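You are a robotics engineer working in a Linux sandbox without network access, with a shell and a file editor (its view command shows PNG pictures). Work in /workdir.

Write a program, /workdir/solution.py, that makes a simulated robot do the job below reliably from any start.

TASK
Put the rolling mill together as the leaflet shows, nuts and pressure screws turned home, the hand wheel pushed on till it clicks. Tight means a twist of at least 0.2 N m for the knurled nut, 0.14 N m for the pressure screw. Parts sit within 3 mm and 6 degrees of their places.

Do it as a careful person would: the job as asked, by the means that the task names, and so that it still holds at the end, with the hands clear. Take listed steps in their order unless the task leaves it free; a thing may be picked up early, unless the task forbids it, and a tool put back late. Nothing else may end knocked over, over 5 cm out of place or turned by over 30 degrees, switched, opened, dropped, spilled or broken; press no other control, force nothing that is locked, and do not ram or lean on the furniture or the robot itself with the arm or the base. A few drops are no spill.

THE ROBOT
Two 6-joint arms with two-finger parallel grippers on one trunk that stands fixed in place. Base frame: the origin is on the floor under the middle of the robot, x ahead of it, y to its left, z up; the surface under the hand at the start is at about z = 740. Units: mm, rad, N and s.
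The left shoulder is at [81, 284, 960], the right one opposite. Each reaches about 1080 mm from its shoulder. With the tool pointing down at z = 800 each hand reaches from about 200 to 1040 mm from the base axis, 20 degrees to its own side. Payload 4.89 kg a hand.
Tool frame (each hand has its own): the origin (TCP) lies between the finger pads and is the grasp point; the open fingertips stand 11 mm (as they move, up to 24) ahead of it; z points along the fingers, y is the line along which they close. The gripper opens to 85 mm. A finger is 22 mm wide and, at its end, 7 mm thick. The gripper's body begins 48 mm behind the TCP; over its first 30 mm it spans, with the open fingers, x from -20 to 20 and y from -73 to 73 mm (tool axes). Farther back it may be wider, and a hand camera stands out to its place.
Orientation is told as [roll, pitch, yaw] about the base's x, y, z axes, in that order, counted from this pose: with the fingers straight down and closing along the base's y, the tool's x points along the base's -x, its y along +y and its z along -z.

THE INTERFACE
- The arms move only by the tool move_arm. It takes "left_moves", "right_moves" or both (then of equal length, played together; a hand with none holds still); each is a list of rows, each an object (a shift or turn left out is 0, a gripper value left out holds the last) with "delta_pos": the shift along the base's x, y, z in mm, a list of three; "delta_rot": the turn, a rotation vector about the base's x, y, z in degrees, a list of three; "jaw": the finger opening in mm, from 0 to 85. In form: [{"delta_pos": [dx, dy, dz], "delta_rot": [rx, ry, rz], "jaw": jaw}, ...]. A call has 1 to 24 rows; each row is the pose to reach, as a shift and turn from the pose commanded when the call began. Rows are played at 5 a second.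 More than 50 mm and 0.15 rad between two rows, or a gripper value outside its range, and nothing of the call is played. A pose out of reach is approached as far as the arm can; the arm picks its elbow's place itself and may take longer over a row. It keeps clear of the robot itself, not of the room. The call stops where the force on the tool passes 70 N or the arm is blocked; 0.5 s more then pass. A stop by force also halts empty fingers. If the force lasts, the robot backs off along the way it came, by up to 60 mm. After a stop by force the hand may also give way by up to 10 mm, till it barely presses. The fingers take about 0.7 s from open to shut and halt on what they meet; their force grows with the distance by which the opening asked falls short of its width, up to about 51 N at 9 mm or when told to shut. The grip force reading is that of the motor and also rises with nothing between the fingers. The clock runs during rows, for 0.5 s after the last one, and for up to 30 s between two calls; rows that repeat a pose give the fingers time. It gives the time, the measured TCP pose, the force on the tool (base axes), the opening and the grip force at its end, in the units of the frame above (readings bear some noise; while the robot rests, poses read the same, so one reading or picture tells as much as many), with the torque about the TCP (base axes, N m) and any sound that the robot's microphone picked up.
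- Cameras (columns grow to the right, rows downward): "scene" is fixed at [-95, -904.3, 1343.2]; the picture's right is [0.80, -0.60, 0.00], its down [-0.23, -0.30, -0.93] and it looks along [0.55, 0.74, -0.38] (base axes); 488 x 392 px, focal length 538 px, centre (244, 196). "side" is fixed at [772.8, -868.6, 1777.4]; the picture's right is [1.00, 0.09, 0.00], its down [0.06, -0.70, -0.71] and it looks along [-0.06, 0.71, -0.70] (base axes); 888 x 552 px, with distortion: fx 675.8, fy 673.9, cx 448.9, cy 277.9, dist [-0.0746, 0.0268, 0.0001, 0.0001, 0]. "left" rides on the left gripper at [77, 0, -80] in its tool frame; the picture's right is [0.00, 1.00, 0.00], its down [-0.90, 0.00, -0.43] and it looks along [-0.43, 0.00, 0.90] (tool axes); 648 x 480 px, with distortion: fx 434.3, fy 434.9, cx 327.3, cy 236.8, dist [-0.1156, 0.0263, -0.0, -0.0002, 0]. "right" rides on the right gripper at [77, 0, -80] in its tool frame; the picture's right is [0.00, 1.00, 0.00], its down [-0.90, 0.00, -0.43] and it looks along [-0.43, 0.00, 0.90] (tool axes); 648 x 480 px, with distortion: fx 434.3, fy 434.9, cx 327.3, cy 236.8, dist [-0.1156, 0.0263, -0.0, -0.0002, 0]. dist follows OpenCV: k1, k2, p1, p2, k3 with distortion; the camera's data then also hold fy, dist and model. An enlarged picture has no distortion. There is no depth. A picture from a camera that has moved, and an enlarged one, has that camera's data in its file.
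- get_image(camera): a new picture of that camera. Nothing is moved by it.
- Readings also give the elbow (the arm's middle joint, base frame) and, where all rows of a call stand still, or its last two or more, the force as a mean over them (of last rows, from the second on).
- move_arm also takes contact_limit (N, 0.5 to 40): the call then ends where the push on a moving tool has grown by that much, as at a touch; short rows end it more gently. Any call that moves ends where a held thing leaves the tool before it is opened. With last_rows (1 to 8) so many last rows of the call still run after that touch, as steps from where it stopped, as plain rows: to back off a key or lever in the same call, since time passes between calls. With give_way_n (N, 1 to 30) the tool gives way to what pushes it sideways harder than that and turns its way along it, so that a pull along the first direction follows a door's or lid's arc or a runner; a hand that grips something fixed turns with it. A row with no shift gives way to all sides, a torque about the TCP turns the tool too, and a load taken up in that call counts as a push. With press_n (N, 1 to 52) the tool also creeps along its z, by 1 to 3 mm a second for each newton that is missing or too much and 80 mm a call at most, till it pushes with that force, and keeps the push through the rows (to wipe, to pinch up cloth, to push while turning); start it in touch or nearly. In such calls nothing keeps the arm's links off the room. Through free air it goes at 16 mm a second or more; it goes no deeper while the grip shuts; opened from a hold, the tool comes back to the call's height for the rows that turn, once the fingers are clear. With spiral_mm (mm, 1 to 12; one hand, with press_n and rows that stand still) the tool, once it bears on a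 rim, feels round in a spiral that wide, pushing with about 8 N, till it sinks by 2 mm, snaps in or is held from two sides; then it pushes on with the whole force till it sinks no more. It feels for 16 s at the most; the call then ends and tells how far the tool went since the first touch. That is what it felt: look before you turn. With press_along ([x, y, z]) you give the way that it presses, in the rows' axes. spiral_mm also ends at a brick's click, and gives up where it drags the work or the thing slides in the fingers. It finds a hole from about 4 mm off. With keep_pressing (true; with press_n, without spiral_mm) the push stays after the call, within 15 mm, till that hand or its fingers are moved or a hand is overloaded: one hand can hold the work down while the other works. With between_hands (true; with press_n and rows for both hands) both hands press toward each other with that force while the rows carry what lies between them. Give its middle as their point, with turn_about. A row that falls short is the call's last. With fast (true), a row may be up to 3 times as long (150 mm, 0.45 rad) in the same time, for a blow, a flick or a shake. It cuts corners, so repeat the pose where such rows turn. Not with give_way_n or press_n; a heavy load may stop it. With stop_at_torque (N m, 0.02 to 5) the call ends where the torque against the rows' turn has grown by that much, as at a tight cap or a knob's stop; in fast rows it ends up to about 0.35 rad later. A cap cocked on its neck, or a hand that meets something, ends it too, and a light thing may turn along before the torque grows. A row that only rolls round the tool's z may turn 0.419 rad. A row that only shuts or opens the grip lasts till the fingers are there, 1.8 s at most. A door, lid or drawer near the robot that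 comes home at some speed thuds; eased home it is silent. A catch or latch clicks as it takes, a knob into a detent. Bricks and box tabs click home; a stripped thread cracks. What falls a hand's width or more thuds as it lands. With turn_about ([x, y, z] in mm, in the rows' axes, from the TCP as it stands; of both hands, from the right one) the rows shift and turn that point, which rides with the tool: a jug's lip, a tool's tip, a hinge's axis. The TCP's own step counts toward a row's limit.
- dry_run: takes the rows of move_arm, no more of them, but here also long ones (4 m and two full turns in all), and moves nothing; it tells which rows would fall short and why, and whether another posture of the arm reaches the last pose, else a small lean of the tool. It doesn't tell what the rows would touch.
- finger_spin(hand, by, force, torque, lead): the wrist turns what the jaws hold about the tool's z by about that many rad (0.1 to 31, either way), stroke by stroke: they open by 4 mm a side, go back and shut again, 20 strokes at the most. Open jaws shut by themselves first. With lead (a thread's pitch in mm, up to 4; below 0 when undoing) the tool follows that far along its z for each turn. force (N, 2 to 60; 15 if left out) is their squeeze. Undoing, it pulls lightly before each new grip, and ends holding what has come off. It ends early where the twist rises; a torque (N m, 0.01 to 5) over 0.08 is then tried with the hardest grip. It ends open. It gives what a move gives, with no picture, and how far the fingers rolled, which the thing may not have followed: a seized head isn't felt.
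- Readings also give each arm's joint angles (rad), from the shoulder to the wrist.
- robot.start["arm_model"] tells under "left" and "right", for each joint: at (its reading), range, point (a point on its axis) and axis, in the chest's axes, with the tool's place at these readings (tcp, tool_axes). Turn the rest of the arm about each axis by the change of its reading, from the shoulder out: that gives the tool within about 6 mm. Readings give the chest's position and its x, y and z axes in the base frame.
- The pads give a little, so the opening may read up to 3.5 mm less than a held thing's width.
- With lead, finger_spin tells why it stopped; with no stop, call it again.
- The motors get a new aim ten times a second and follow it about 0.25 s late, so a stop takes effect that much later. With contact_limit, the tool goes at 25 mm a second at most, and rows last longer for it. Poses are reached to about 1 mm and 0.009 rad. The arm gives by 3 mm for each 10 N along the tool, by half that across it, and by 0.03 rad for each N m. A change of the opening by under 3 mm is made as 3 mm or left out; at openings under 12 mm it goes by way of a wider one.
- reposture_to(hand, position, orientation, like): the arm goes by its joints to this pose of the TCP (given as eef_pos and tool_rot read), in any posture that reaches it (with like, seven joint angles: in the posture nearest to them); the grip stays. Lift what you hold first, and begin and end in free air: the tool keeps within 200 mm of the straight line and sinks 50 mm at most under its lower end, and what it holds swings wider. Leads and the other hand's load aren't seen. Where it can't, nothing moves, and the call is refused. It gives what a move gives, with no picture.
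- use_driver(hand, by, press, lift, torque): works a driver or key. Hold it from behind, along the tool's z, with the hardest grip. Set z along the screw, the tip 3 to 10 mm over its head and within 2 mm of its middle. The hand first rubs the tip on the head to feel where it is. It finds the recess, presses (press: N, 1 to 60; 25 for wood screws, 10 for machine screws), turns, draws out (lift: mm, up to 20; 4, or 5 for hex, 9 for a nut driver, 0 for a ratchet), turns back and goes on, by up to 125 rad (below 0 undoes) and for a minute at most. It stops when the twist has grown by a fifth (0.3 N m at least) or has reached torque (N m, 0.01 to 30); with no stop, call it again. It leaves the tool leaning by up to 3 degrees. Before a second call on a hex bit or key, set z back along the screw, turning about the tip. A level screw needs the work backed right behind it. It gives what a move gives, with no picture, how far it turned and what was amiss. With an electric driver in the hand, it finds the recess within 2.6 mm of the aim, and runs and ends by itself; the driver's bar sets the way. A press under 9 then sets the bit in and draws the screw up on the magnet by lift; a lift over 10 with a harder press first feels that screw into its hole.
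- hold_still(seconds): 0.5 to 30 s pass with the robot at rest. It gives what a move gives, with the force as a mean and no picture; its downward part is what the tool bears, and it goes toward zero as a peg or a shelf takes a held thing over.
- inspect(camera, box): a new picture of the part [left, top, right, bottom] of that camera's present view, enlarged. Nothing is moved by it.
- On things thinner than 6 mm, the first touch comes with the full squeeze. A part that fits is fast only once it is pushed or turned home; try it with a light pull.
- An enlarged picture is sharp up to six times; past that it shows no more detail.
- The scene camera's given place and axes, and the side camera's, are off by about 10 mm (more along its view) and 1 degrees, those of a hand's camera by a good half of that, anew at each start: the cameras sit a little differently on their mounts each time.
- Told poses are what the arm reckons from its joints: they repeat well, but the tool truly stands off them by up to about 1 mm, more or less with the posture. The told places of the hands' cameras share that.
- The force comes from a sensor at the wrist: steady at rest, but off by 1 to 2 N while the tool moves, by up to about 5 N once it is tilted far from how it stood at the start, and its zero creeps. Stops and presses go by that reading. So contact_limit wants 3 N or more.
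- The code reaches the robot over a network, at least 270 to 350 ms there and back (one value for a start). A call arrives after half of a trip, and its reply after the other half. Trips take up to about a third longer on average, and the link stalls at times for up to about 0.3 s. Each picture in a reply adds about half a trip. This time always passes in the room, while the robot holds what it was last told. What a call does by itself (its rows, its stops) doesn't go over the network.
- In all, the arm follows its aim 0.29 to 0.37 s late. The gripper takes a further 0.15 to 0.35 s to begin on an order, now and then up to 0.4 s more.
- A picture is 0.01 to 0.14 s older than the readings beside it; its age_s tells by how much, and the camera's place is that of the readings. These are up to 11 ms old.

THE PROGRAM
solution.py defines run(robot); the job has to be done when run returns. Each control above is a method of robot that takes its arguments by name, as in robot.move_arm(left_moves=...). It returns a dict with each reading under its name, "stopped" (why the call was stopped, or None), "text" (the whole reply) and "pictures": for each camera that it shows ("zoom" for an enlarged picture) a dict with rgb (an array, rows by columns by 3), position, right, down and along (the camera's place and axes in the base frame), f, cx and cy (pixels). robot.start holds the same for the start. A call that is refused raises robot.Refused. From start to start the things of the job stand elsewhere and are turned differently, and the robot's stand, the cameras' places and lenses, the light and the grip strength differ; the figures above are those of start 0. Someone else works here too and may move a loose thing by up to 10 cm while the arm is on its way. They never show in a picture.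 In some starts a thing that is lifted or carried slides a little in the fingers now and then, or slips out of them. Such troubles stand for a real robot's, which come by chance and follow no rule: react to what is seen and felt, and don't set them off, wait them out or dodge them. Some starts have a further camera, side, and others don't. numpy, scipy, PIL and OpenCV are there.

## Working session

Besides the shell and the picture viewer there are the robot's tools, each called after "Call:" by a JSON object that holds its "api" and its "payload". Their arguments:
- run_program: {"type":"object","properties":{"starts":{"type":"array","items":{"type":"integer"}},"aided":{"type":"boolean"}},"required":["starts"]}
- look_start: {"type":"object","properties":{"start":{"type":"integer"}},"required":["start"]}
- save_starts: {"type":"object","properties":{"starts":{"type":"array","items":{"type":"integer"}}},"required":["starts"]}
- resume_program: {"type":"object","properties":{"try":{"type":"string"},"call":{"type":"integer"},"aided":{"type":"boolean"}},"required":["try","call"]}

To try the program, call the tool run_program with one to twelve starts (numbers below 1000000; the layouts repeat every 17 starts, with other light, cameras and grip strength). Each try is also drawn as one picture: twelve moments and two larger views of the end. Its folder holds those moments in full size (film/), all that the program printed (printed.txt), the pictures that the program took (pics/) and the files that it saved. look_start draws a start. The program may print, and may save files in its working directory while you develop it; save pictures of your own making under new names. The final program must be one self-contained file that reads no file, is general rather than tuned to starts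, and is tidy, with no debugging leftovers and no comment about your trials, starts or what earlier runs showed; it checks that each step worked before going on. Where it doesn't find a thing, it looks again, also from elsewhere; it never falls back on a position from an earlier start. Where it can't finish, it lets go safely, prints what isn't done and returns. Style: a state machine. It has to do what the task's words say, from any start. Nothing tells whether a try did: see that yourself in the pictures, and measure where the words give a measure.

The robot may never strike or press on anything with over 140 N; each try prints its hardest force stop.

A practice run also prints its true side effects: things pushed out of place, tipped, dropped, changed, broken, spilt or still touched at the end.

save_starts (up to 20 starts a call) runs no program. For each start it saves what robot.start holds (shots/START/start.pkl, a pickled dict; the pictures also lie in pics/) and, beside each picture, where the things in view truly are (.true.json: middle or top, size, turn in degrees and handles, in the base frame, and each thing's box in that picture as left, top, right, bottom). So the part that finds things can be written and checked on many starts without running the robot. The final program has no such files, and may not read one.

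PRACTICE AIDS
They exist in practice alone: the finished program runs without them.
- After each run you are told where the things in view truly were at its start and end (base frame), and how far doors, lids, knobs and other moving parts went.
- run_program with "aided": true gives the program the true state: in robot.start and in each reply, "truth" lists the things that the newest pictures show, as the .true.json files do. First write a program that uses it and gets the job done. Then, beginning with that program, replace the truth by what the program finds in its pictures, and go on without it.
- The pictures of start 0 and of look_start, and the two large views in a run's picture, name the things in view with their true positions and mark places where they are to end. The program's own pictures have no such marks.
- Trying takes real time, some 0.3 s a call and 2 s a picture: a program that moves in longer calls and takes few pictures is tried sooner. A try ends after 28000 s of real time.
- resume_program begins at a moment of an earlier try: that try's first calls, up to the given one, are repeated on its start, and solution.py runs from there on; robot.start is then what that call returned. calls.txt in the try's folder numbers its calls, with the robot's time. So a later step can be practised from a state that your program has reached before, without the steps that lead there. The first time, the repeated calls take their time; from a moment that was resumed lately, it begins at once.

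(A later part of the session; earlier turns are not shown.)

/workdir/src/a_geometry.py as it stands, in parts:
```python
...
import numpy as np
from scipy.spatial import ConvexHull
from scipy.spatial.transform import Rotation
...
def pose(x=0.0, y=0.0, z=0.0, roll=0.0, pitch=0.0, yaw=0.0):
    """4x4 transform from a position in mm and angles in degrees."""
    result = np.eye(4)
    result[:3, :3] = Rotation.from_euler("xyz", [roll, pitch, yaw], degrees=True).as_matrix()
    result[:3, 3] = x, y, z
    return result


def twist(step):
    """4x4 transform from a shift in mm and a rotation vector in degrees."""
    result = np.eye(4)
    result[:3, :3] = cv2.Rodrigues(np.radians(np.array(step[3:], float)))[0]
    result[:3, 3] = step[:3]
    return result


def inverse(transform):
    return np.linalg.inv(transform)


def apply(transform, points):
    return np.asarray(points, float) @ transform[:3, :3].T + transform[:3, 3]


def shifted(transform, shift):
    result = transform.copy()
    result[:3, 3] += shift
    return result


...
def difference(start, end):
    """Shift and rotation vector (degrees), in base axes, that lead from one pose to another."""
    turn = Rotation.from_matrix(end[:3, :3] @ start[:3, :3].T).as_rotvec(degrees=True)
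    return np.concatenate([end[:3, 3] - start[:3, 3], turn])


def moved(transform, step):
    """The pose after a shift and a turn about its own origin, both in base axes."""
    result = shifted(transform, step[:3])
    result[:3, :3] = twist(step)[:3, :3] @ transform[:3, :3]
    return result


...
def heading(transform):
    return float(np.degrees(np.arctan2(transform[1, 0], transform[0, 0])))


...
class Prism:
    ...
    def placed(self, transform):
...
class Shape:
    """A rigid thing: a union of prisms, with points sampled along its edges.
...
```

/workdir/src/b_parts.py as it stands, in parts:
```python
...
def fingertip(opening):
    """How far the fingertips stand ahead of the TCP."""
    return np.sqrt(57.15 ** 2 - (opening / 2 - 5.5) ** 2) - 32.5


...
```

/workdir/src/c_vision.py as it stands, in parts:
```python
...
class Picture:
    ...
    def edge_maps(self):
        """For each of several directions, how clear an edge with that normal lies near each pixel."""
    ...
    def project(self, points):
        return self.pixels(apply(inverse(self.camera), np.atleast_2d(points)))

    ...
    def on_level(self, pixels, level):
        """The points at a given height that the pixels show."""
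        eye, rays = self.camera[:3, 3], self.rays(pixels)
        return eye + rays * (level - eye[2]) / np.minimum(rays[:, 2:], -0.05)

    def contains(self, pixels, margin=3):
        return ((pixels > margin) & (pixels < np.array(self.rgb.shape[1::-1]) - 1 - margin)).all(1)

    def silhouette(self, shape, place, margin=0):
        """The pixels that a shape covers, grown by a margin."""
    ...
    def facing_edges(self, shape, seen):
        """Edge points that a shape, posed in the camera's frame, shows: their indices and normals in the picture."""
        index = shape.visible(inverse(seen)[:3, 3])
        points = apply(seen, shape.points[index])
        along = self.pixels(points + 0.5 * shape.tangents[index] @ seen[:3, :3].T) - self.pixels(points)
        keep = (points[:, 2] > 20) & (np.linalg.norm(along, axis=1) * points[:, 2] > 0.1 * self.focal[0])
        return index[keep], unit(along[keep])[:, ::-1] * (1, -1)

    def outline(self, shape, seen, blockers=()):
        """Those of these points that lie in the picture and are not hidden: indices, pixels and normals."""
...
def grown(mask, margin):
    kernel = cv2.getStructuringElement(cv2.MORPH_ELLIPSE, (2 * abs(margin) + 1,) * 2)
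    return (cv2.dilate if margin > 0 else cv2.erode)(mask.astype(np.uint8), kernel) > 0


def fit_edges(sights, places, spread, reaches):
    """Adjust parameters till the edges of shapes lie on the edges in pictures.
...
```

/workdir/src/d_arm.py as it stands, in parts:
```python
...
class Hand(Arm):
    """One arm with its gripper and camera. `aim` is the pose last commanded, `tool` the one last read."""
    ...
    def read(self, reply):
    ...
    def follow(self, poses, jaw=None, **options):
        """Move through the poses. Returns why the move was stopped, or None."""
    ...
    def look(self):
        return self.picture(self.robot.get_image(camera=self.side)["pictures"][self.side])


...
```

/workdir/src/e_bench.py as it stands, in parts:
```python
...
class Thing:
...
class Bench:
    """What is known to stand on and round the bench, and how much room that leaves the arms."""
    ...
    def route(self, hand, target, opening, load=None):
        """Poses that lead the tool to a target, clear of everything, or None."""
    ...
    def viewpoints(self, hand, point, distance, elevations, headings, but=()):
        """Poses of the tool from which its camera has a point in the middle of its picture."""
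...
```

```bash
cd /workdir && cat > src/f_search.py <<'E'


# ---------------------------------------------------------------- finding things


def with_contents(holder):
    """A holder and what comes in it, as one shape."""
    prisms = [prism.placed(place) for kind, place in holder.contents for prism in kind.shape.prisms]
    return Shape([*holder.shape.prisms, *prisms], spacing=2.5)


LOOKS = {kind: with_contents(kind) if kind.contents else kind.shape for kind in [FRAME, *HOLDERS, *PARTS]}


def best_shift(picture, shape, place, shifts, painted=None, blockers=None):
    """Of many shifts of a shape, the one with most of its edges (and its colour) in the picture: score and place."""
    into = inverse(picture.camera)
    if blockers is None:
        index, normals = picture.facing_edges(shape, into @ place)
    else:
        index, _, normals = picture.outline(shape, into @ place, blockers)
    if len(index) < 12:
        return 0.0, place
    count = 90
    chosen = np.linspace(0, len(index) - 1, count).astype(int)
    bins = np.round(np.arctan2(*normals[chosen].T[::-1]) / np.pi * DIRECTIONS).astype(int) % DIRECTIONS
    points = apply(into @ place, np.vstack([shape.points[index[chosen]], shape.core]))
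    pixels = picture.pixels((points + (shifts @ into[:3, :3].T)[:, None]).reshape(-1, 3))
    inside = picture.contains(pixels, 0)
    x, y = np.round(pixels * inside[:, None]).astype(int).T.reshape(2, len(shifts), -1)
    inside = inside.reshape(x.shape)
    scores = (picture.edge_maps[bins, y[:, :count], x[:, :count]] * inside[:, :count]).mean(1)
    if painted is not None:
        scores *= (painted[y[:, count:], x[:, count:]] * inside[:, count:]).mean(1)
    best = np.argmax(scores)
    return scores[best], shifted(place, shifts[best])


def grid(first, second, reach, stride):
    """Shifts within a disc in the plane of two directions."""
    steps = np.arange(-(reach // stride), reach // stride + 1) * stride
    return np.array([a * first + b * second for a in steps for b in steps if np.hypot(a, b) <= reach])


def lying_poses(kind, rest):
    """A kind on one of its resting faces, turned in all ways that look different."""
    if kind.spin is not None and abs(rest[2, :3] @ kind.spin) > 0.99:
        return [rest]
    span = 360 / sum((rest @ twin @ inverse(rest))[2, 2] > 0.9999 for twin in kind.twins)
    count = int(span / min(12.0, 280 / LOOKS[kind].radius)) + 1
    return [pose(yaw=yaw) @ rest for yaw in np.linspace(0, span, count, endpoint=False)]


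def guesses(picture, kind, rest, region, level):
    """The likeliest places of a thing that lies on the table with its middle in a region of the picture."""
    shape = LOOKS[kind]
    rows, columns = np.nonzero(region)
    stride = max(2, int(np.sqrt(len(rows) / 500)) + 1)
    keep = (rows % stride == 0) & (columns % stride == 0)
    if not keep.any():
        return []
    spots = picture.on_level(np.c_[columns[keep], rows[keep]], level + apply(rest, shape.centre)[2])
    middle = np.median(spots, 0)
    painted = cv2.GaussianBlur(np.isin(picture.paints, kind.colours).astype(np.float32), (0, 0), 1.5)
    found = [best_shift(picture, shape, shifted(turned, middle - apply(turned, shape.centre)), spots - middle, painted)
             for turned in lying_poses(kind, rest)]
    return sorted(found, key=lambda pair: -pair[0])[:3]


LYING = (5, 5, 0.6, 0.3, 0.3, 8)
UNSURE = (8, 8, 8, 1, 1, 5)


def settle(pictures, shape, place, spread=LYING, reaches=(4, 3, 2, 1.2, 0.7), blockers=()):
    """Fit the place of a thing to pictures. Returns it and the share of its edges that show there."""
    pivot = shifted(np.eye(4), apply(place, shape.centre))
    local = inverse(pivot) @ place
    cameras = [inverse(picture.camera) @ pivot for picture in pictures]
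    x, support, _ = fit_edges([(picture, shape, blockers) for picture in pictures],
                              lambda x: [camera @ twist(x) @ local for camera in cameras], spread, reaches)
    return pivot @ twist(x) @ local, max(support, default=0.0)


def likeness(picture, kind, place, support, hidden):
    """How well a thing at a place explains what the picture shows there, from 0 to 1."""
    covered = picture.silhouette(LOOKS[kind], place)
    inner, ring = grown(covered, -1) & ~hidden, grown(covered, 6) & ~grown(covered, 3) & ~hidden
    if inner.sum() < 40 or not ring.any():
        return 0.0
    painted = np.isin(picture.paints, kind.colours)
    corners = picture.project(apply(place, LOOKS[kind].corners))
    shown = picture.contains(corners, 0).mean() * inner.sum() / grown(covered, -1).sum()
    return support * painted[inner].mean() * (1 - 0.8 * painted[ring].mean()) * min(1.0, 0.3 + shown)


def identify(picture, kinds, region, level, hidden, blockers=(), upright=False, spread=LYING):
    """The thing that best explains a patch of the picture, or None."""
    rough = []
    for kind in kinds:
        painted = region & np.isin(picture.paints, kind.colours)
        if painted.sum() > 0.15 * region.sum():
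            for rest in kind.rests[:1] if upright else kind.rests:
                found = guesses(picture, kind, rest, grown(painted, 2), level)
                rough += [(score, kind, place) for score, place in found]
    rough.sort(key=lambda entry: -entry[0])
    things = []
    for score, kind, place in rough[:8]:
        if score > 0.6 * rough[0][0]:
            place, support = settle([picture], LOOKS[kind], place, spread, blockers=blockers)
            things.append(Thing(kind, place, score=likeness(picture, kind, place, support, hidden)))
    return max(things, key=lambda thing: thing.score, default=None)


def patches(mask, least):
    """The connected parts of a mask that have at least so many pixels, the largest first."""
    count, labels, stats, _ = cv2.connectedComponentsWithStats(grown(grown(mask, -2), 2).astype(np.uint8))
    order = 1 + np.argsort(-stats[1:count, cv2.CC_STAT_AREA])
    return [labels == label for label in order if stats[label, cv2.CC_STAT_AREA] >= least]


def masked(picture, solids, margin):
    mask = np.zeros(picture.rgb.shape[:2], bool)
    for shape, place in solids:
        mask |= picture.silhouette(shape, place)
    return grown(mask, margin)


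def blue_patch(pictures, level):
    """The middle of the largest blue patch in any of the pictures, or None."""
    found = [(patch.sum(), picture.on_level(np.argwhere(patch).mean(0)[::-1], level + 50)[0] - 50 * Z)
             for picture in pictures for patch in patches(picture.paints == BLUE, 2500)]
    return max(found, key=lambda pair: pair[0])[1] if found else None


def find_frame(picture, level):
    """The mill's frame in a picture of a camera that is not calibrated yet, or None."""
    for patch in patches(picture.paints == BLUE, 2500)[:1]:
        core = cv2.distanceTransform(grown(grown(patch, 15), -15).astype(np.uint8), cv2.DIST_L2, 3)
        return identify(picture, [FRAME], core > 0.45 * core.max(), level, masked(picture, picture.blockers, 3),
                        spread=UNSURE)
    return None


def calibrate(hand, views, place):
    """Find how a hand's camera sits, from (picture, opening) views of the frame and of its own fingers.

    Returns the mount, the frame's place, and the least shares of frame and finger edges that fit.
    """
    pictures = [picture for picture, _ in views]
    sightings = []
    for picture in pictures:
        near = best_shift(picture, FRAME.shape, place, grid(X, Y, 26, 2), blockers=())[1]
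        sightings.append(inverse(picture.camera) @ settle([picture], FRAME.shape, near, UNSURE, (6, 5, 4, 3, 2, 1))[0])

    def standing(x):
        return moved(place, np.r_[x[:3], 0, 0, x[3]])

    def disagreement(x):
        gaps = [difference(picture.camera @ twist(x[4:]) @ seen, standing(x)) * (1, 1, 0.5, 4, 4, 4)
                for picture, seen in zip(pictures, sightings)]
        return np.concatenate([*gaps, x / (50, 50, 10, 20, 8, 8, 8, 1, 1, 1)])

    x = least_squares(disagreement, np.zeros(10), loss="soft_l1").x
    place, rough = standing(x), hand.mount @ twist(x[4:])

    def mounted(x):
        lens = np.array([[1 + x[6], 0, x[7], 0], [0, 1 + x[6], x[8], 0], [0, 0, 1, 0], [0, 0, 0, 1]])
        return rough @ twist(x[:6]) @ lens

    pads = [np.diag([1, side, 1, 1.0]) @ pose(0, opening / 2, fingertip(opening))
            for _, opening in views for side in (1, -1)]
    sights = []
    for picture in pictures:
        picture.mount = rough
        bare = copy.copy(picture)
        bare.blockers = []
        sights = [*sights, (bare, PAD, ()), (bare, PAD, ())]
    sights += [(picture, FRAME.shape, ()) for picture in pictures]

    def places(x):
        back, errors = inverse(mounted(x[4:13])), x[13:].reshape(-1, 6)
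        return [back @ pad for pad in pads] + [back @ inverse(picture.tool @ twist(error)) @ standing(x)
                                               for picture, error in zip(pictures, errors)]

    spread = [2, 2, 2, 0.5, 2, 2, 3, 0.4, 0.4, 0.4, 0.01, 0.004, 0.004] + [0.4, 0.4, 0.4, 0.05, 0.05, 0.05] * len(views)
    x, support, _ = fit_edges(sights, places, spread, (2.5, 2, 1.5, 1, 0.7, 0.5, 0.4))
    return mounted(x[4:13]), standing(x), np.median(support[len(pads):]), np.median(support[:len(pads)])
E
sed -i 's/^from scipy.spatial import ConvexHull/from scipy.optimize import least_squares\nfrom scipy.spatial import ConvexHull/' src/a_geometry.py
cat > src/z_job.py <<'E'


def run(robot):
    hands = [Hand(robot, side) for side in ("left", "right")]
    left, right = hands
    spot = blue_patch([h.picture(robot.start["pictures"][h.side]) for h in hands], 740)
    print('rough', spot)
    bench = Bench(pose(*spot), hands)

    def travel(hand, target, jaw):
        path = bench.route(hand, target, max(jaw, hand.opening))
        if path is None:
            print('no route'); return False
        stop = hand.follow(path, jaw=jaw)
        if stop: print('STOP', stop)
        return True

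    def park(hand):
        travel(hand, pose(400, hand.sign * 340, 1120, pitch=180), 85)

    def view(hand, point, distance, elevations, headings, jaw=85, but=()):
        for tool in bench.viewpoints(hand, point, distance, elevations, headings, but):
            if travel(hand, tool, jaw):
                return hand.look()
        print('no view', hand.side, point)

    park(left)
    picture = view(right, spot + 60 * Z, 450, (64, 55), (30, 0), but=[bench.frame])
    frame = find_frame(picture, 740)
    print('frame', frame.place[:3, 3], heading(frame.place), frame.score)
    bench.frame.place = pose(*frame.place[:2, 3], 740, yaw=heading(frame.place))
    for hand, other in ((right, left), (left, right)):
        park(other)
        views = []
        for jaw, elevations, headings in ((85, (50, 58), (0, 15, -15)), (55, (62, 52), (65, 45, 30)), (28, (78, 68, 58), (0, 20, -20)), (45, (62, 52), (-65, -45, -30))):
            picture = view(hand, bench.frame.centre - 25 * Z, 330, elevations, headings, jaw, [bench.frame])
            views.append((picture, hand.opening))
        hand.mount, bench.frame.place, a, b = calibrate(hand, views, bench.frame.place)
        print(hand.side, 'frame', bench.frame.place[:3, 3], heading(bench.frame.place), a, b)
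        print(inverse(hand.told_mount) @ hand.mount)
        for x, y in ((-120, -350), (130, -350), (130, -40), (-130, -40)) if hand is right else ((-130, 200), (130, 200), (130, 420), (-120, 420)):
            view(hand, apply(bench.frame.place, (x, y, 10)), 340, (68, 60, 52), (0, 25, -25, 50, -50, 75, -75))
E
cat > devhook.py <<'E'


# ---- development only
import pickle as _pk, time as _time
np.set_printoptions(precision=3, suppress=True, linewidth=200)
_count = itertools.count()
_picture = Hand.picture
def _saving(self, data):
    n = next(_count)
    d = dict(data, rgb=cv2.imencode('.png', np.asarray(data['rgb']))[1], side=self.side, told=self.told_mount, mount=self.mount, opening=self.opening)
    _pk.dump(d, open(f'p{n:03d}.pkl', 'wb'))
    print(f'[p{n:03d} {self.side}]')
    return _picture(self, data)
Hand.picture = _saving
E
cat > build.py <<'E'
import glob,sys
s=''.join(open(f).read() for f in sorted(glob.glob('/workdir/src/*.py')))
if 'final' not in sys.argv: s+=open('/workdir/devhook.py').read()
for a in sys.argv[1:]:
    if a.endswith('.py'): s+='\n'+open(a).read()
    elif '=' in a: s+='\n'+a+'\n'
open('/workdir/solution.py','w').write(s)
compile(s,'solution.py','exec'); print(len(s.splitlines()),'lines')
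E
python3 build.py
```

```text
1180 lines
```

Call:
{"api": "run_program", "payload": {"starts": [0]}}

```text
start 0: the program ran to its end; ended at 66 s after 37 calls; force stops 0; side effects: none; picture: runs/009_start0/film.png
truly, at the start (base frame, mm): saddle bearing middle [531.0, 238.0, 750.0], turned -106.0 degrees; saddle bearing middle [516.0, 298.0, 750.0], turned -116.0 degrees; double bearing middle [611.0, 347.0, 760.0], turned -81.0 degrees; double bearing middle [897.0, 327.0, 760.0], turned 12.0 degrees; arch bearing middle [838.0, 159.0, 756.0], turned -93.0 degrees; arch bearing middle [704.0, 203.0, 756.0], turned -90.0 degrees; long roller middle [707.0, -240.0, 768.0], turned 0.0 degrees; short roller middle [793.0, -224.0, 768.0], turned -180.0 degrees; bridge plate middle [685.0, 421.0, 746.0], turned -18.0 degrees; bridge plate middle [516.0, 395.0, 746.0], turned 164.0 degrees; feed table middle [506.0, 141.0, 756.0], turned -46.0 degrees; feed table middle [548.0, -20.0, 756.0], turned 142.0 degrees; gear guard middle [841.0, 441.0, 799.0], turned 134.0 degrees; knurled nut middle [477.0, -107.0, 747.0], turned -65.0 degrees; knurled nut middle [871.0, -28.0, 747.0], turned -56.0 degrees; knurled nut middle [617.0, 289.0, 747.0], turned 4.0 degrees
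truly, at the end (base frame, mm): saddle bearing middle [531.0, 238.0, 750.0], turned -106.0 degrees; saddle bearing middle [516.0, 298.0, 750.0], turned -116.0 degrees; double bearing middle [611.0, 347.0, 760.0], turned -81.0 degrees; double bearing middle [897.0, 327.0, 760.0], turned 12.0 degrees; arch bearing middle [838.0, 159.0, 756.0], turned -93.0 degrees; arch bearing middle [704.0, 203.0, 756.0], turned -90.0 degrees; long roller middle [707.0, -240.0, 768.0], turned 0.0 degrees; short roller middle [793.0, -224.0, 768.0], turned -180.0 degrees; bridge plate middle [685.0, 421.0, 746.0], turned -18.0 degrees; bridge plate middle [516.0, 395.0, 746.0], turned 164.0 degrees; feed table middle [506.0, 141.0, 756.0], turned -46.0 degrees; feed table middle [548.0, -20.0, 756.0], turned 142.0 degrees; gear guard middle [841.0, 441.0, 799.0], turned 134.0 degrees; knurled nut middle [477.0, -107.0, 747.0], turned -65.0 degrees; knurled nut middle [871.0, -28.0, 747.0], turned -56.0 degrees; knurled nut middle [617.0, 289.0, 747.0], turned 4.0 degrees
[p000 left]
[p001 right]
rough [691.002  58.967 740.   ]
[p002 right]
frame [699.502  50.331 746.053] 0.023466101304405993 0.7140909514840605
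[p003 right]
[p004 right]
[p005 right]
[p006 right]
right frame [699.678  50.757 740.438] 0.05626698485817135 0.7267417922498927 0.8920743976312493
[[ 1.003 -0.001  0.005 -1.91 ]
 [ 0.001  1.003  0.001 -2.696]
 [-0.005 -0.002  1.     6.219]
 [ 0.     0.     0.     1.   ]]
[p007 right]
[p008 right]
[p009 right]
[p010 right]
[p011 left]
[p012 left]
[p013 left]
[p014 left]
left frame [699.318  50.605 740.   ] 0.1092415520032587 0.7274375083841571 0.8530254336260918
[[ 1.006 -0.004  0.    -2.669]
 [ 0.004  1.006 -0.004 -1.404]
 [-0.001  0.002  1.    -7.085]
 [ 0.     0.     0.     1.   ]]
[p015 left]
[p016 left]
[p017 left]
[p018 left]
```

```bash
cd /workdir && cat >> devhook.py <<'E'
import builtins as _b
def print(*a, **k):
    with open('log.txt', 'a') as f: _b.print(*a, file=f)
E
python3 build.py
```

```text
1183 lines
```

Call:
{"api": "run_program", "payload": {"starts": [1,3,5,9,10,11,14,16]}}

```text
start 1: the program crashed; ended at 18 s after 10 calls; force stops 0; side effects: none; picture: runs/010_start1/film.png
truly, at the start (base frame, mm): saddle bearing middle [679.0, 257.0, 750.0], turned -82.0 degrees; saddle bearing middle [759.0, 402.0, 750.0], turned -95.0 degrees; double bearing middle [692.0, 35.0, 760.0], turned -12.0 degrees; double bearing middle [736.0, 473.0, 760.0], turned -53.0 degrees; arch bearing middle [750.0, 304.0, 756.0], turned -91.0 degrees; arch bearing middle [848.0, 332.0, 756.0], turned -55.0 degrees; long roller middle [857.0, -190.0, 768.0], turned 0.0 degrees; short roller middle [943.0, -174.0, 768.0], turned -180.0 degrees; bridge plate middle [699.0, 137.0, 746.0], turned -9.0 degrees; bridge plate middle [681.0, 567.0, 746.0], turned -7.0 degrees; feed table middle [755.0, -70.0, 756.0], turned -66.0 degrees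; feed table middle [738.0, -156.0, 756.0], turned -75.0 degrees; gear guard middle [896.0, 453.0, 799.0], turned 118.0 degrees; knurled nut middle [983.0, 6.0, 747.0], turned -54.0 degrees; knurled nut middle [822.0, -20.0, 747.0], turned 131.0 degrees; knurled nut middle [845.0, 246.0, 747.0], turned -153.0 degrees
truly, at the end (base frame, mm): saddle bearing middle [679.0, 257.0, 750.0], turned -82.0 degrees; saddle bearing middle [759.0, 402.0, 750.0], turned -95.0 degrees; double bearing middle [692.0, 35.0, 760.0], turned -12.0 degrees; double bearing middle [736.0, 473.0, 760.0], turned -53.0 degrees; arch bearing middle [750.0, 304.0, 756.0], turned -91.0 degrees; arch bearing middle [848.0, 332.0, 756.0], turned -55.0 degrees; long roller middle [857.0, -190.0, 768.0], turned 0.0 degrees; short roller middle [943.0, -174.0, 768.0], turned -180.0 degrees; bridge plate middle [699.0, 137.0, 746.0], turned -9.0 degrees; bridge plate middle [681.0, 567.0, 746.0], turned -7.0 degrees; feed table middle [755.0, -70.0, 756.0], turned -66.0 degrees; feed table middle [738.0, -156.0, 756.0], turned -75.0 degrees; gear guard middle [896.0, 453.0, 799.0], turned 118.0 degrees; knurled nut middle [983.0, 6.0, 747.0], turned -54.0 degrees; knurled nut middle [822.0, -20.0, 747.0], turned 131.0 degrees; knurled nut middle [845.0, 246.0, 747.0], turned -153.0 degrees
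Traceback (most recent call last):
  File "solution.py", line 1162, in run
    hand.mount, bench.frame.place, a, b = calibrate(hand, views, bench.frame.place)
                                          ~~~~~~~~~^^^^^^^^^^^^^^^^^^^^^^^^^^^^^^^^
  File "solution.py", line 1089, in calibrate
    near = best_shift(picture, FRAME.shape, place, grid(X, Y, 26, 2), blockers=())[1]
           ~~~~~~~~~~^^^^^^^^^^^^^^^^^^^^^^^^^^^^^^^^^^^^^^^^^^^^^^^^^^^^^^^^^^^^^
  File "solution.py", line 954, in best_shift
    into = inverse(picture.camera)
                   ^^^^^^^^^^^^^^
AttributeError: 'NoneType' object has no attribute 'camera'

start 3: the program ran to its end; ended at 100 s after 25 calls; force stops 0; side effects: none; picture: runs/010_start3/film.png
truly, at the start (base frame, mm): saddle bearing middle [374.0, 213.0, 750.0], turned -104.0 degrees; saddle bearing middle [383.0, 408.0, 750.0], turned -70.0 degrees; double bearing middle [364.0, 1.0, 760.0], turned 47.0 degrees; double bearing middle [486.0, 283.0, 760.0], turned 87.0 degrees; arch bearing middle [554.0, 287.0, 756.0], turned -103.0 degrees; arch bearing middle [519.0, 399.0, 756.0], turned -99.0 degrees; long roller middle [557.0, -190.0, 768.0], turned 0.0 degrees; short roller middle [643.0, -174.0, 768.0], turned -180.0 degrees; bridge plate middle [627.0, 573.0, 746.0], turned -83.0 degrees; bridge plate middle [473.0, 528.0, 746.0], turned -37.0 degrees; feed table middle [432.0, -116.0, 756.0], turned -163.0 degrees; feed table middle [493.0, -375.0, 756.0], turned 0.0 degrees; gear guard middle [383.0, 337.0, 799.0], turned -176.0 degrees; knurled nut middle [418.0, 132.0, 747.0], turned -78.0 degrees; knurled nut middle [372.0, 109.0, 747.0], turned -110.0 degrees; knurled nut middle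 [567.0, -57.0, 747.0], turned 176.0 degrees
truly, at the end (base frame, mm): saddle bearing middle [374.0, 213.0, 750.0], turned -104.0 degrees; saddle bearing middle [383.0, 408.0, 750.0], turned -70.0 degrees; double bearing middle [364.0, 1.0, 760.0], turned 47.0 degrees; double bearing middle [486.0, 283.0, 760.0], turned 87.0 degrees; arch bearing middle [554.0, 287.0, 756.0], turned -103.0 degrees; arch bearing middle [519.0, 399.0, 756.0], turned -99.0 degrees; long roller middle [557.0, -190.0, 768.0], turned 0.0 degrees; short roller middle [643.0, -174.0, 768.0], turned -180.0 degrees; bridge plate middle [627.0, 573.0, 746.0], turned -83.0 degrees; bridge plate middle [473.0, 528.0, 746.0], turned -37.0 degrees; feed table middle [432.0, -116.0, 756.0], turned -163.0 degrees; feed table middle [493.0, -375.0, 756.0], turned 0.0 degrees; gear guard middle [383.0, 337.0, 799.0], turned -176.0 degrees; knurled nut middle [418.0, 132.0, 747.0], turned -78.0 degrees; knurled nut middle [372.0, 109.0, 747.0], turned -110.0 degrees; knurled nut middle [567.0, -57.0, 747.0], turned 176.0 degrees

start 5: the program ran to its end; ended at 70 s after 37 calls; force stops 0; side effects: none; picture: runs/010_start5/film.png
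truly, at the start (base frame, mm): saddle bearing middle [302.0, 191.0, 750.0], turned -82.0 degrees; saddle bearing middle [340.0, 340.0, 750.0], turned -88.0 degrees; double bearing middle [367.0, 29.0, 760.0], turned 125.0 degrees; double bearing middle [650.0, 76.0, 760.0], turned 12.0 degrees; arch bearing middle [631.0, 184.0, 756.0], turned -124.0 degrees; arch bearing middle [403.0, 234.0, 756.0], turned -99.0 degrees; long roller middle [507.0, -239.0, 768.0], turned 0.0 degrees; short roller middle [593.0, -224.0, 768.0], turned -180.0 degrees; bridge plate middle [698.0, 370.0, 746.0], turned 141.0 degrees; bridge plate middle [477.0, 432.0, 746.0], turned 82.0 degrees; feed table middle [396.0, -76.0, 756.0], turned -169.0 degrees; feed table middle [420.0, -161.0, 756.0], turned -55.0 degrees; gear guard middle [460.0, 310.0, 799.0], turned 13.0 degrees; knurled nut middle [344.0, 86.0, 747.0], turned 175.0 degrees; knurled nut middle [288.0, 18.0, 747.0], turned 15.0 degrees; knurled nut middle [485.0, 208.0, 747.0], turned -36.0 degrees
truly, at the end (base frame, mm): saddle bearing middle [302.0, 191.0, 750.0], turned -82.0 degrees; saddle bearing middle [340.0, 340.0, 750.0], turned -88.0 degrees; double bearing middle [367.0, 29.0, 760.0], turned 125.0 degrees; double bearing middle [650.0, 76.0, 760.0], turned 12.0 degrees; arch bearing middle [631.0, 184.0, 756.0], turned -124.0 degrees; arch bearing middle [403.0, 234.0, 756.0], turned -99.0 degrees; long roller middle [507.0, -239.0, 768.0], turned 0.0 degrees; short roller middle [593.0, -224.0, 768.0], turned -180.0 degrees; bridge plate middle [698.0, 370.0, 746.0], turned 141.0 degrees; bridge plate middle [477.0, 432.0, 746.0], turned 82.0 degrees; feed table middle [396.0, -76.0, 756.0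], turned -169.0 degrees; feed table middle [420.0, -161.0, 756.0], turned -55.0 degrees; gear guard middle [460.0, 310.0, 799.0], turned 13.0 degrees; knurled nut middle [344.0, 86.0, 747.0], turned 175.0 degrees; knurled nut middle [288.0, 18.0, 747.0], turned 15.0 degrees; knurled nut middle [485.0, 208.0, 747.0], turned -36.0 degrees

start 9: the program crashed; ended at 17 s after 9 calls; force stops 0; side effects: none; picture: runs/010_start9/film.png
truly, at the start (base frame, mm): saddle bearing middle [655.0, 223.0, 750.0], turned -124.0 degrees; saddle bearing middle [677.0, 363.0, 750.0], turned -93.0 degrees; double bearing middle [998.0, 101.0, 760.0], turned 22.0 degrees; double bearing middle [639.0, 579.0, 760.0], turned -20.0 degrees; arch bearing middle [869.0, 246.0, 756.0], turned -90.0 degrees; arch bearing middle [757.0, 385.0, 756.0], turned -91.0 degrees; long roller middle [857.0, -189.0, 768.0], turned 0.0 degrees; short roller middle [943.0, -174.0, 768.0], turned -180.0 degrees; bridge plate middle [953.0, 493.0, 746.0], turned 84.0 degrees; bridge plate middle [804.0, 553.0, 746.0], turned 121.0 degrees; feed table middle [733.0, 147.0, 756.0], turned 85.0 degrees; feed table middle [733.0, -113.0, 756.0], turned -116.0 degrees; gear guard middle [669.0, 476.0, 799.0], turned -39.0 degrees; knurled nut middle [823.0, 349.0, 747.0], turned 39.0 degrees; knurled nut middle [875.0, 316.0, 747.0], turned 109.0 degrees; knurled nut middle [719.0, 257.0, 747.0], turned -18.0 degrees
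truly, at the end (base frame, mm): saddle bearing middle [655.0, 223.0, 750.0], turned -124.0 degrees; saddle bearing middle [677.0, 363.0, 750.0], turned -93.0 degrees; double bearing middle [998.0, 101.0, 760.0], turned 22.0 degrees; double bearing middle [639.0, 579.0, 760.0], turned -20.0 degrees; arch bearing middle [869.0, 246.0, 756.0], turned -90.0 degrees; arch bearing middle [757.0, 385.0, 756.0], turned -91.0 degrees; long roller middle [857.0, -189.0, 768.0], turned 0.0 degrees; short roller middle [943.0, -174.0, 768.0], turned -180.0 degrees; bridge plate middle [953.0, 493.0, 746.0], turned 84.0 degrees; bridge plate middle [804.0, 553.0, 746.0], turned 121.0 degrees; feed table middle [733.0, 147.0, 756.0], turned 85.0 degrees; feed table middle [733.0, -113.0, 756.0], turned -116.0 degrees; gear guard middle [669.0, 476.0, 799.0], turned -39.0 degrees; knurled nut middle [823.0, 349.0, 747.0], turned 39.0 degrees; knurled nut middle [875.0, 316.0, 747.0], turned 109.0 degrees; knurled nut middle [719.0, 257.0, 747.0], turned -18.0 degrees
Traceback (most recent call last):
  File "solution.py", line 1162, in run
    hand.mount, bench.frame.place, a, b = calibrate(hand, views, bench.frame.place)
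                                          ~~~~~~~~~^^^^^^^^^^^^^^^^^^^^^^^^^^^^^^^^
  File "solution.py", line 1089, in calibrate
    near = best_shift(picture, FRAME.shape, place, grid(X, Y, 26, 2), blockers=())[1]
           ~~~~~~~~~~^^^^^^^^^^^^^^^^^^^^^^^^^^^^^^^^^^^^^^^^^^^^^^^^^^^^^^^^^^^^^
  File "solution.py", line 954, in best_shift
    into = inverse(picture.camera)
                   ^^^^^^^^^^^^^^
AttributeError: 'NoneType' object has no attribute 'camera'

start 10: the program ran to its end; ended at 71 s after 37 calls; force stops 0; side effects: none; picture: runs/010_start10/film.png
truly, at the start (base frame, mm): saddle bearing middle [390.0, 236.0, 750.0], turned -62.0 degrees; saddle bearing middle [496.0, 387.0, 750.0], turned -101.0 degrees; double bearing middle [613.0, -38.0, 760.0], turned 31.0 degrees; double bearing middle [577.0, 543.0, 760.0], turned -19.0 degrees; arch bearing middle [522.0, 266.0, 756.0], turned -72.0 degrees; arch bearing middle [546.0, 325.0, 756.0], turned -68.0 degrees; long roller middle [557.0, -190.0, 768.0], turned 0.0 degrees; short roller middle [643.0, -174.0, 768.0], turned -180.0 degrees; bridge plate middle [501.0, 587.0, 746.0], turned 160.0 degrees; bridge plate middle [386.0, 505.0, 746.0], turned -122.0 degrees; feed table middle [526.0, -43.0, 756.0], turned -146.0 degrees; feed table middle [397.0, -121.0, 756.0], turned -31.0 degrees; gear guard middle [401.0, 389.0, 799.0], turned 49.0 degrees; knurled nut middle [368.0, 86.0, 747.0], turned 26.0 degrees; knurled nut middle [416.0, 122.0, 747.0], turned 77.0 degrees; knurled nut middle [331.0, 307.0, 747.0], turned 179.0 degrees
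truly, at the end (base frame, mm): saddle bearing middle [390.0, 236.0, 750.0], turned -62.0 degrees; saddle bearing middle [496.0, 387.0, 750.0], turned -101.0 degrees; double bearing middle [613.0, -38.0, 760.0], turned 31.0 degrees; double bearing middle [577.0, 543.0, 760.0], turned -19.0 degrees; arch bearing middle [522.0, 266.0, 756.0], turned -72.0 degrees; arch bearing middle [546.0, 325.0, 756.0], turned -68.0 degrees; long roller middle [557.0, -190.0, 768.0], turned 0.0 degrees; short roller middle [643.0, -174.0, 768.0], turned -180.0 degrees; bridge plate middle [501.0, 587.0, 746.0], turned 160.0 degrees; bridge plate middle [386.0, 505.0, 746.0], turned -122.0 degrees; feed table middle [526.0, -43.0, 756.0], turned -146.0 degrees; feed table middle [397.0, -121.0, 756.0], turned -31.0 degrees; gear guard middle [401.0, 389.0, 799.0], turned 49.0 degrees; knurled nut middle [368.0, 86.0, 747.0], turned 26.0 degrees; knurled nut middle [416.0, 122.0, 747.0], turned 77.0 degrees; knurled nut middle [331.0, 307.0, 747.0], turned 179.0 degrees

start 11: the program crashed; ended at 39 s after 19 calls; force stops 0; side effects: none; picture: runs/010_start11/film.png
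truly, at the start (base frame, mm): saddle bearing middle [696.0, 192.0, 750.0], turned -75.0 degrees; saddle bearing middle [592.0, 314.0, 750.0], turned -86.0 degrees; double bearing middle [611.0, 48.0, 760.0], turned -148.0 degrees; double bearing middle [730.0, -86.0, 760.0], turned 161.0 degrees; arch bearing middle [816.0, 222.0, 756.0], turned -95.0 degrees; arch bearing middle [837.0, 335.0, 756.0], turned -63.0 degrees; long roller middle [807.0, -240.0, 768.0], turned 0.0 degrees; short roller middle [893.0, -224.0, 768.0], turned -180.0 degrees; bridge plate middle [686.0, 419.0, 746.0], turned -23.0 degrees; bridge plate middle [799.0, 437.0, 746.0], turned 141.0 degrees; feed table middle [722.0, -469.0, 756.0], turned 148.0 degrees; feed table middle [655.0, -154.0, 756.0], turned 72.0 degrees; gear guard middle [729.0, 286.0, 799.0], turned -60.0 degrees; knurled nut middle [607.0, 392.0, 747.0], turned -44.0 degrees; knurled nut middle [644.0, -250.0, 747.0], turned 97.0 degrees; knurled nut middle [926.0, 75.0, 747.0], turned -33.0 degrees
truly, at the end (base frame, mm): saddle bearing middle [696.0, 192.0, 750.0], turned -75.0 degrees; saddle bearing middle [592.0, 314.0, 750.0], turned -86.0 degrees; double bearing middle [611.0, 48.0, 760.0], turned -148.0 degrees; double bearing middle [730.0, -86.0, 760.0], turned 161.0 degrees; arch bearing middle [816.0, 222.0, 756.0], turned -95.0 degrees; arch bearing middle [837.0, 335.0, 756.0], turned -63.0 degrees; long roller middle [807.0, -240.0, 768.0], turned 0.0 degrees; short roller middle [893.0, -224.0, 768.0], turned -180.0 degrees; bridge plate middle [686.0, 419.0, 746.0], turned -23.0 degrees; bridge plate middle [799.0, 437.0, 746.0], turned 141.0 degrees; feed table middle [722.0, -469.0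, 756.0], turned 148.0 degrees; feed table middle [655.0, -154.0, 756.0], turned 72.0 degrees; gear guard middle [729.0, 286.0, 799.0], turned -60.0 degrees; knurled nut middle [607.0, 392.0, 747.0], turned -44.0 degrees; knurled nut middle [644.0, -250.0, 747.0], turned 97.0 degrees; knurled nut middle [926.0, 75.0, 747.0], turned -33.0 degrees
Traceback (most recent call last):
  File "solution.py", line 1162, in run
    hand.mount, bench.frame.place, a, b = calibrate(hand, views, bench.frame.place)
                                          ~~~~~~~~~^^^^^^^^^^^^^^^^^^^^^^^^^^^^^^^^
  File "solution.py", line 1089, in calibrate
    near = best_shift(picture, FRAME.shape, place, grid(X, Y, 26, 2), blockers=())[1]
           ~~~~~~~~~~^^^^^^^^^^^^^^^^^^^^^^^^^^^^^^^^^^^^^^^^^^^^^^^^^^^^^^^^^^^^^
  File "solution.py", line 954, in best_shift
    into = inverse(picture.camera)
                   ^^^^^^^^^^^^^^
AttributeError: 'NoneType' object has no attribute 'camera'

start 14: the program ran to its end; ended at 89 s after 30 calls; force stops 0; side effects: none; picture: runs/010_start14/film.png
truly, at the start (base frame, mm): saddle bearing middle [366.0, 273.0, 750.0], turned -93.0 degrees; saddle bearing middle [432.0, 260.0, 750.0], turned -125.0 degrees; double bearing middle [571.0, 416.0, 760.0], turned -62.0 degrees; double bearing middle [669.0, 444.0, 760.0], turned -109.0 degrees; arch bearing middle [643.0, 247.0, 756.0], turned -105.0 degrees; arch bearing middle [564.0, 349.0, 756.0], turned -102.0 degrees; long roller middle [557.0, -190.0, 768.0], turned 0.0 degrees; short roller middle [643.0, -174.0, 768.0], turned -180.0 degrees; bridge plate middle [414.0, 131.0, 746.0], turned 13.0 degrees; bridge plate middle [418.0, 481.0, 746.0], turned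 80.0 degrees; feed table middle [583.0, -40.0, 756.0], turned 179.0 degrees; feed table middle [340.0, 153.0, 756.0], turned 29.0 degrees; gear guard middle [521.0, 515.0, 799.0], turned 26.0 degrees; knurled nut middle [426.0, 29.0, 747.0], turned 13.0 degrees; knurled nut middle [665.0, 123.0, 747.0], turned -57.0 degrees; knurled nut middle [337.0, 56.0, 747.0], turned -22.0 degrees
truly, at the end (base frame, mm): saddle bearing middle [366.0, 273.0, 750.0], turned -93.0 degrees; saddle bearing middle [432.0, 260.0, 750.0], turned -125.0 degrees; double bearing middle [571.0, 416.0, 760.0], turned -62.0 degrees; double bearing middle [669.0, 444.0, 760.0], turned -109.0 degrees; arch bearing middle [643.0, 247.0, 756.0], turned -105.0 degrees; arch bearing middle [564.0, 349.0, 756.0], turned -102.0 degrees; long roller middle [557.0, -190.0, 768.0], turned 0.0 degrees; short roller middle [643.0, -174.0, 768.0], turned -180.0 degrees; bridge plate middle [414.0, 131.0, 746.0], turned 13.0 degrees; bridge plate middle [418.0, 481.0, 746.0], turned 80.0 degrees; feed table middle [583.0, -40.0, 756.0], turned 179.0 degrees; feed table middle [340.0, 153.0, 756.0], turned 29.0 degrees; gear guard middle [521.0, 515.0, 799.0], turned 26.0 degrees; knurled nut middle [426.0, 29.0, 747.0], turned 13.0 degrees; knurled nut middle [665.0, 123.0, 747.0], turned -57.0 degrees; knurled nut middle [337.0, 56.0, 747.0], turned -22.0 degrees

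start 16: the program crashed; ended at 19 s after 10 calls; force stops 0; side effects: none; picture: runs/010_start16/film.png
truly, at the start (base frame, mm): saddle bearing middle [598.0, 332.0, 750.0], turned -111.0 degrees; saddle bearing middle [646.0, 458.0, 750.0], turned -85.0 degrees; double bearing middle [938.0, 209.0, 760.0], turned 142.0 degrees; double bearing middle [623.0, 154.0, 760.0], turned -88.0 degrees; arch bearing middle [831.0, 346.0, 756.0], turned -68.0 degrees; arch bearing middle [919.0, 302.0, 756.0], turned -91.0 degrees; long roller middle [807.0, -140.0, 768.0], turned 0.0 degrees; short roller middle [893.0, -124.0, 768.0], turned -180.0 degrees; bridge plate middle [738.0, 375.0, 746.0], turned 104.0 degrees; bridge plate middle [744.0, 535.0, 746.0], turned 133.0 degrees; feed table middle [931.0, 36.0, 756.0], turned -46.0 degrees; feed table middle [614.0, -5.0, 756.0], turned 131.0 degrees; gear guard middle [984.0, 575.0, 799.0], turned 112.0 degrees; knurled nut middle [608.0, 533.0, 747.0], turned 169.0 degrees; knurled nut middle [696.0, -78.0, 747.0], turned 63.0 degrees; knurled nut middle [738.0, 307.0, 747.0], turned -71.0 degrees
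truly, at the end (base frame, mm): saddle bearing middle [598.0, 332.0, 750.0], turned -111.0 degrees; saddle bearing middle [646.0, 458.0, 750.0], turned -85.0 degrees; double bearing middle [938.0, 209.0, 760.0], turned 142.0 degrees; double bearing middle [623.0, 154.0, 760.0], turned -88.0 degrees; arch bearing middle [831.0, 346.0, 756.0], turned -68.0 degrees; arch bearing middle [919.0, 302.0, 756.0], turned -91.0 degrees; long roller middle [807.0, -140.0, 768.0], turned 0.0 degrees; short roller middle [893.0, -124.0, 768.0], turned -180.0 degrees; bridge plate middle [738.0, 375.0, 746.0], turned 104.0 degrees; bridge plate middle [744.0, 535.0, 746.0], turned 133.0 degrees; feed table middle [931.0, 36.0, 756.0], turned -46.0 degrees; feed table middle [614.0, -5.0, 756.0], turned 131.0 degrees; gear guard middle [984.0, 575.0, 799.0], turned 112.0 degrees; knurled nut middle [608.0, 533.0, 747.0], turned 169.0 degrees; knurled nut middle [696.0, -78.0, 747.0], turned 63.0 degrees; knurled nut middle [738.0, 307.0, 747.0], turned -71.0 degrees
Traceback (most recent call last):
  File "solution.py", line 1162, in run
    hand.mount, bench.frame.place, a, b = calibrate(hand, views, bench.frame.place)
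                                          ~~~~~~~~~^^^^^^^^^^^^^^^^^^^^^^^^^^^^^^^^
  File "solution.py", line 1089, in calibrate
    near = best_shift(picture, FRAME.shape, place, grid(X, Y, 26, 2), blockers=())[1]
           ~~~~~~~~~~^^^^^^^^^^^^^^^^^^^^^^^^^^^^^^^^^^^^^^^^^^^^^^^^^^^^^^^^^^^^^
  File "solution.py", line 954, in best_shift
    into = inverse(picture.camera)
                   ^^^^^^^^^^^^^^
AttributeError: 'NoneType' object has no attribute 'camera'
```

```bash
cd /workdir; for d in runs/01*; do echo $d; grep -v '^ *\[' $d/log.txt; done
```

```text
runs/010_start1
rough [846.397 108.349 740.   ]
frame [860.631 110.502 735.683] 0.35605714918515824 0.6700419886205926
no view right [860.532 126.452 795.65 ]
runs/010_start10
rough [545.875 102.193 740.   ]
frame [558.654 100.742 727.717] 0.43659395714405563 0.6629536687295697
right frame [549.838 100.206 739.621] 0.09809280097354976 0.6838579765003854 0.8265251770719118
left frame [549.895 100.494 739.401] 0.0708669702422489 0.6744394614985619 0.8196105333740106
runs/010_start11
rough [786.242  49.917 740.   ]
no route
frame [802.163  46.311 744.217] 0.08964101069781848 0.6609423489784291
no route
right frame [800.925  49.835 739.379] 0.127840256459179 0.6583305915666874 0.8281767932144246
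no route
no route
no route
no route
no route
no route
no view left [800.889  65.785 795.029]
no route
no route
no route
no route
no route
no route
no view left [800.889  65.785 795.029]
no route
no route
no route
no route
no route
no route
no route
no view left [800.889  65.785 795.029]
no route
no route
no route
no route
no route
no route
no view left [800.889  65.785 795.029]
runs/010_start14
rough [535.519 103.74  740.   ]
frame [553.466 101.342 721.601] 0.029572643244657196 0.6872065038267641
right frame [550.276  99.711 740.027] -0.05862732239040137 0.689551623880241 0.8292927153004015
no route
no route
no route
no route
no route
no route
no route
no route
no route
no route
no route
no route
no route
no route
no route
no route
no route
no route
no route
no route
no route
no view right [ 429.918 -250.166  750.027]
no route
no route
no route
no route
no route
no route
no route
no route
no route
no route
no route
no route
no route
no route
no route
no route
no route
no route
no route
no route
no route
no view right [ 679.918 -250.422  750.027]
no route
no route
no route
no route
no route
no route
no route
no route
no route
no route
no route
no route
no route
no route
no route
no route
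no route
no route
no route
no route
no route
no view right [680.235  59.578 750.027]
no route
no route
no route
no route
no route
no route
no route
no route
no route
no route
no route
no route
no route
no route
no route
no route
no route
no route
no route
no route
no route
no route
no route
left frame [550.157  99.62  739.094] -0.16843770605514705 0.36394729682347954 0.9074807003130458
runs/010_start16
rough [762.358 175.023 740.   ]
frame [799.288 155.042 739.684] -0.6422288107788183 0.6896539106852161
no view right [799.467 170.991 795.65 ]
runs/010_start3
rough [545.452 115.864 740.   ]
frame [551.389 109.925 744.185] 0.011094098206618672 0.6855931623996
right frame [549.545 100.038 740.383] 0.006309092520279519 0.7174831550316331 0.9056057972528471
no route
no route
no route
no route
no route
no route
no route
no route
no route
no route
no route
no route
no route
no route
no route
no route
no route
no route
no route
no route
no route
no view right [ 429.583 -249.975  750.383]
no route
no route
no route
no route
no route
no route
no route
no route
no route
no route
no route
no route
no route
no route
no route
no route
no route
no route
no route
no route
no route
no view right [ 679.583 -249.948  750.383]
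no route
no route
no route
no route
no route
no route
no route
no route
no route
no route
no route
no route
no route
no route
no route
no route
no route
no route
no route
no route
no route
no view right [679.549  60.052 750.383]
no route
no route
no route
no route
no route
no route
no route
no route
no route
no route
no route
no route
no route
no route
no route
no route
no route
no route
no route
no route
no route
no view right [419.549  60.023 750.383]
no route
no route
left frame [548.239 102.529 738.709] 0.17375068969766935 0.7236563669327296 0.3321481041308353
no route
no route
no route
no route
no route
no route
no route
no route
no route
no route
no route
no route
no route
no route
no route
no route
no route
no route
no route
no route
no route
no view left [677.632 302.922 748.709]
no route
no route
no route
no route
no route
no route
no view left [676.964 522.921 748.709]
runs/010_start5
rough [501.618  47.88  740.   ]
frame [515.608  46.906 738.888] 0.04183203255072442 0.6879373888724526
right frame [501.32   49.982 739.15 ] -0.009532464930225268 0.7113050753199908 0.9041106800518444
left frame [500.966  49.957 738.743] -0.07460037569603681 0.6896961779558575 0.8417526580476407
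runs/010_start9
rough [833.323  81.773 740.   ]
no route
frame [848.45   95.264 731.811] -0.4620430240411575 0.6723800763245952
no view right [848.578 111.213 795.65 ]
```

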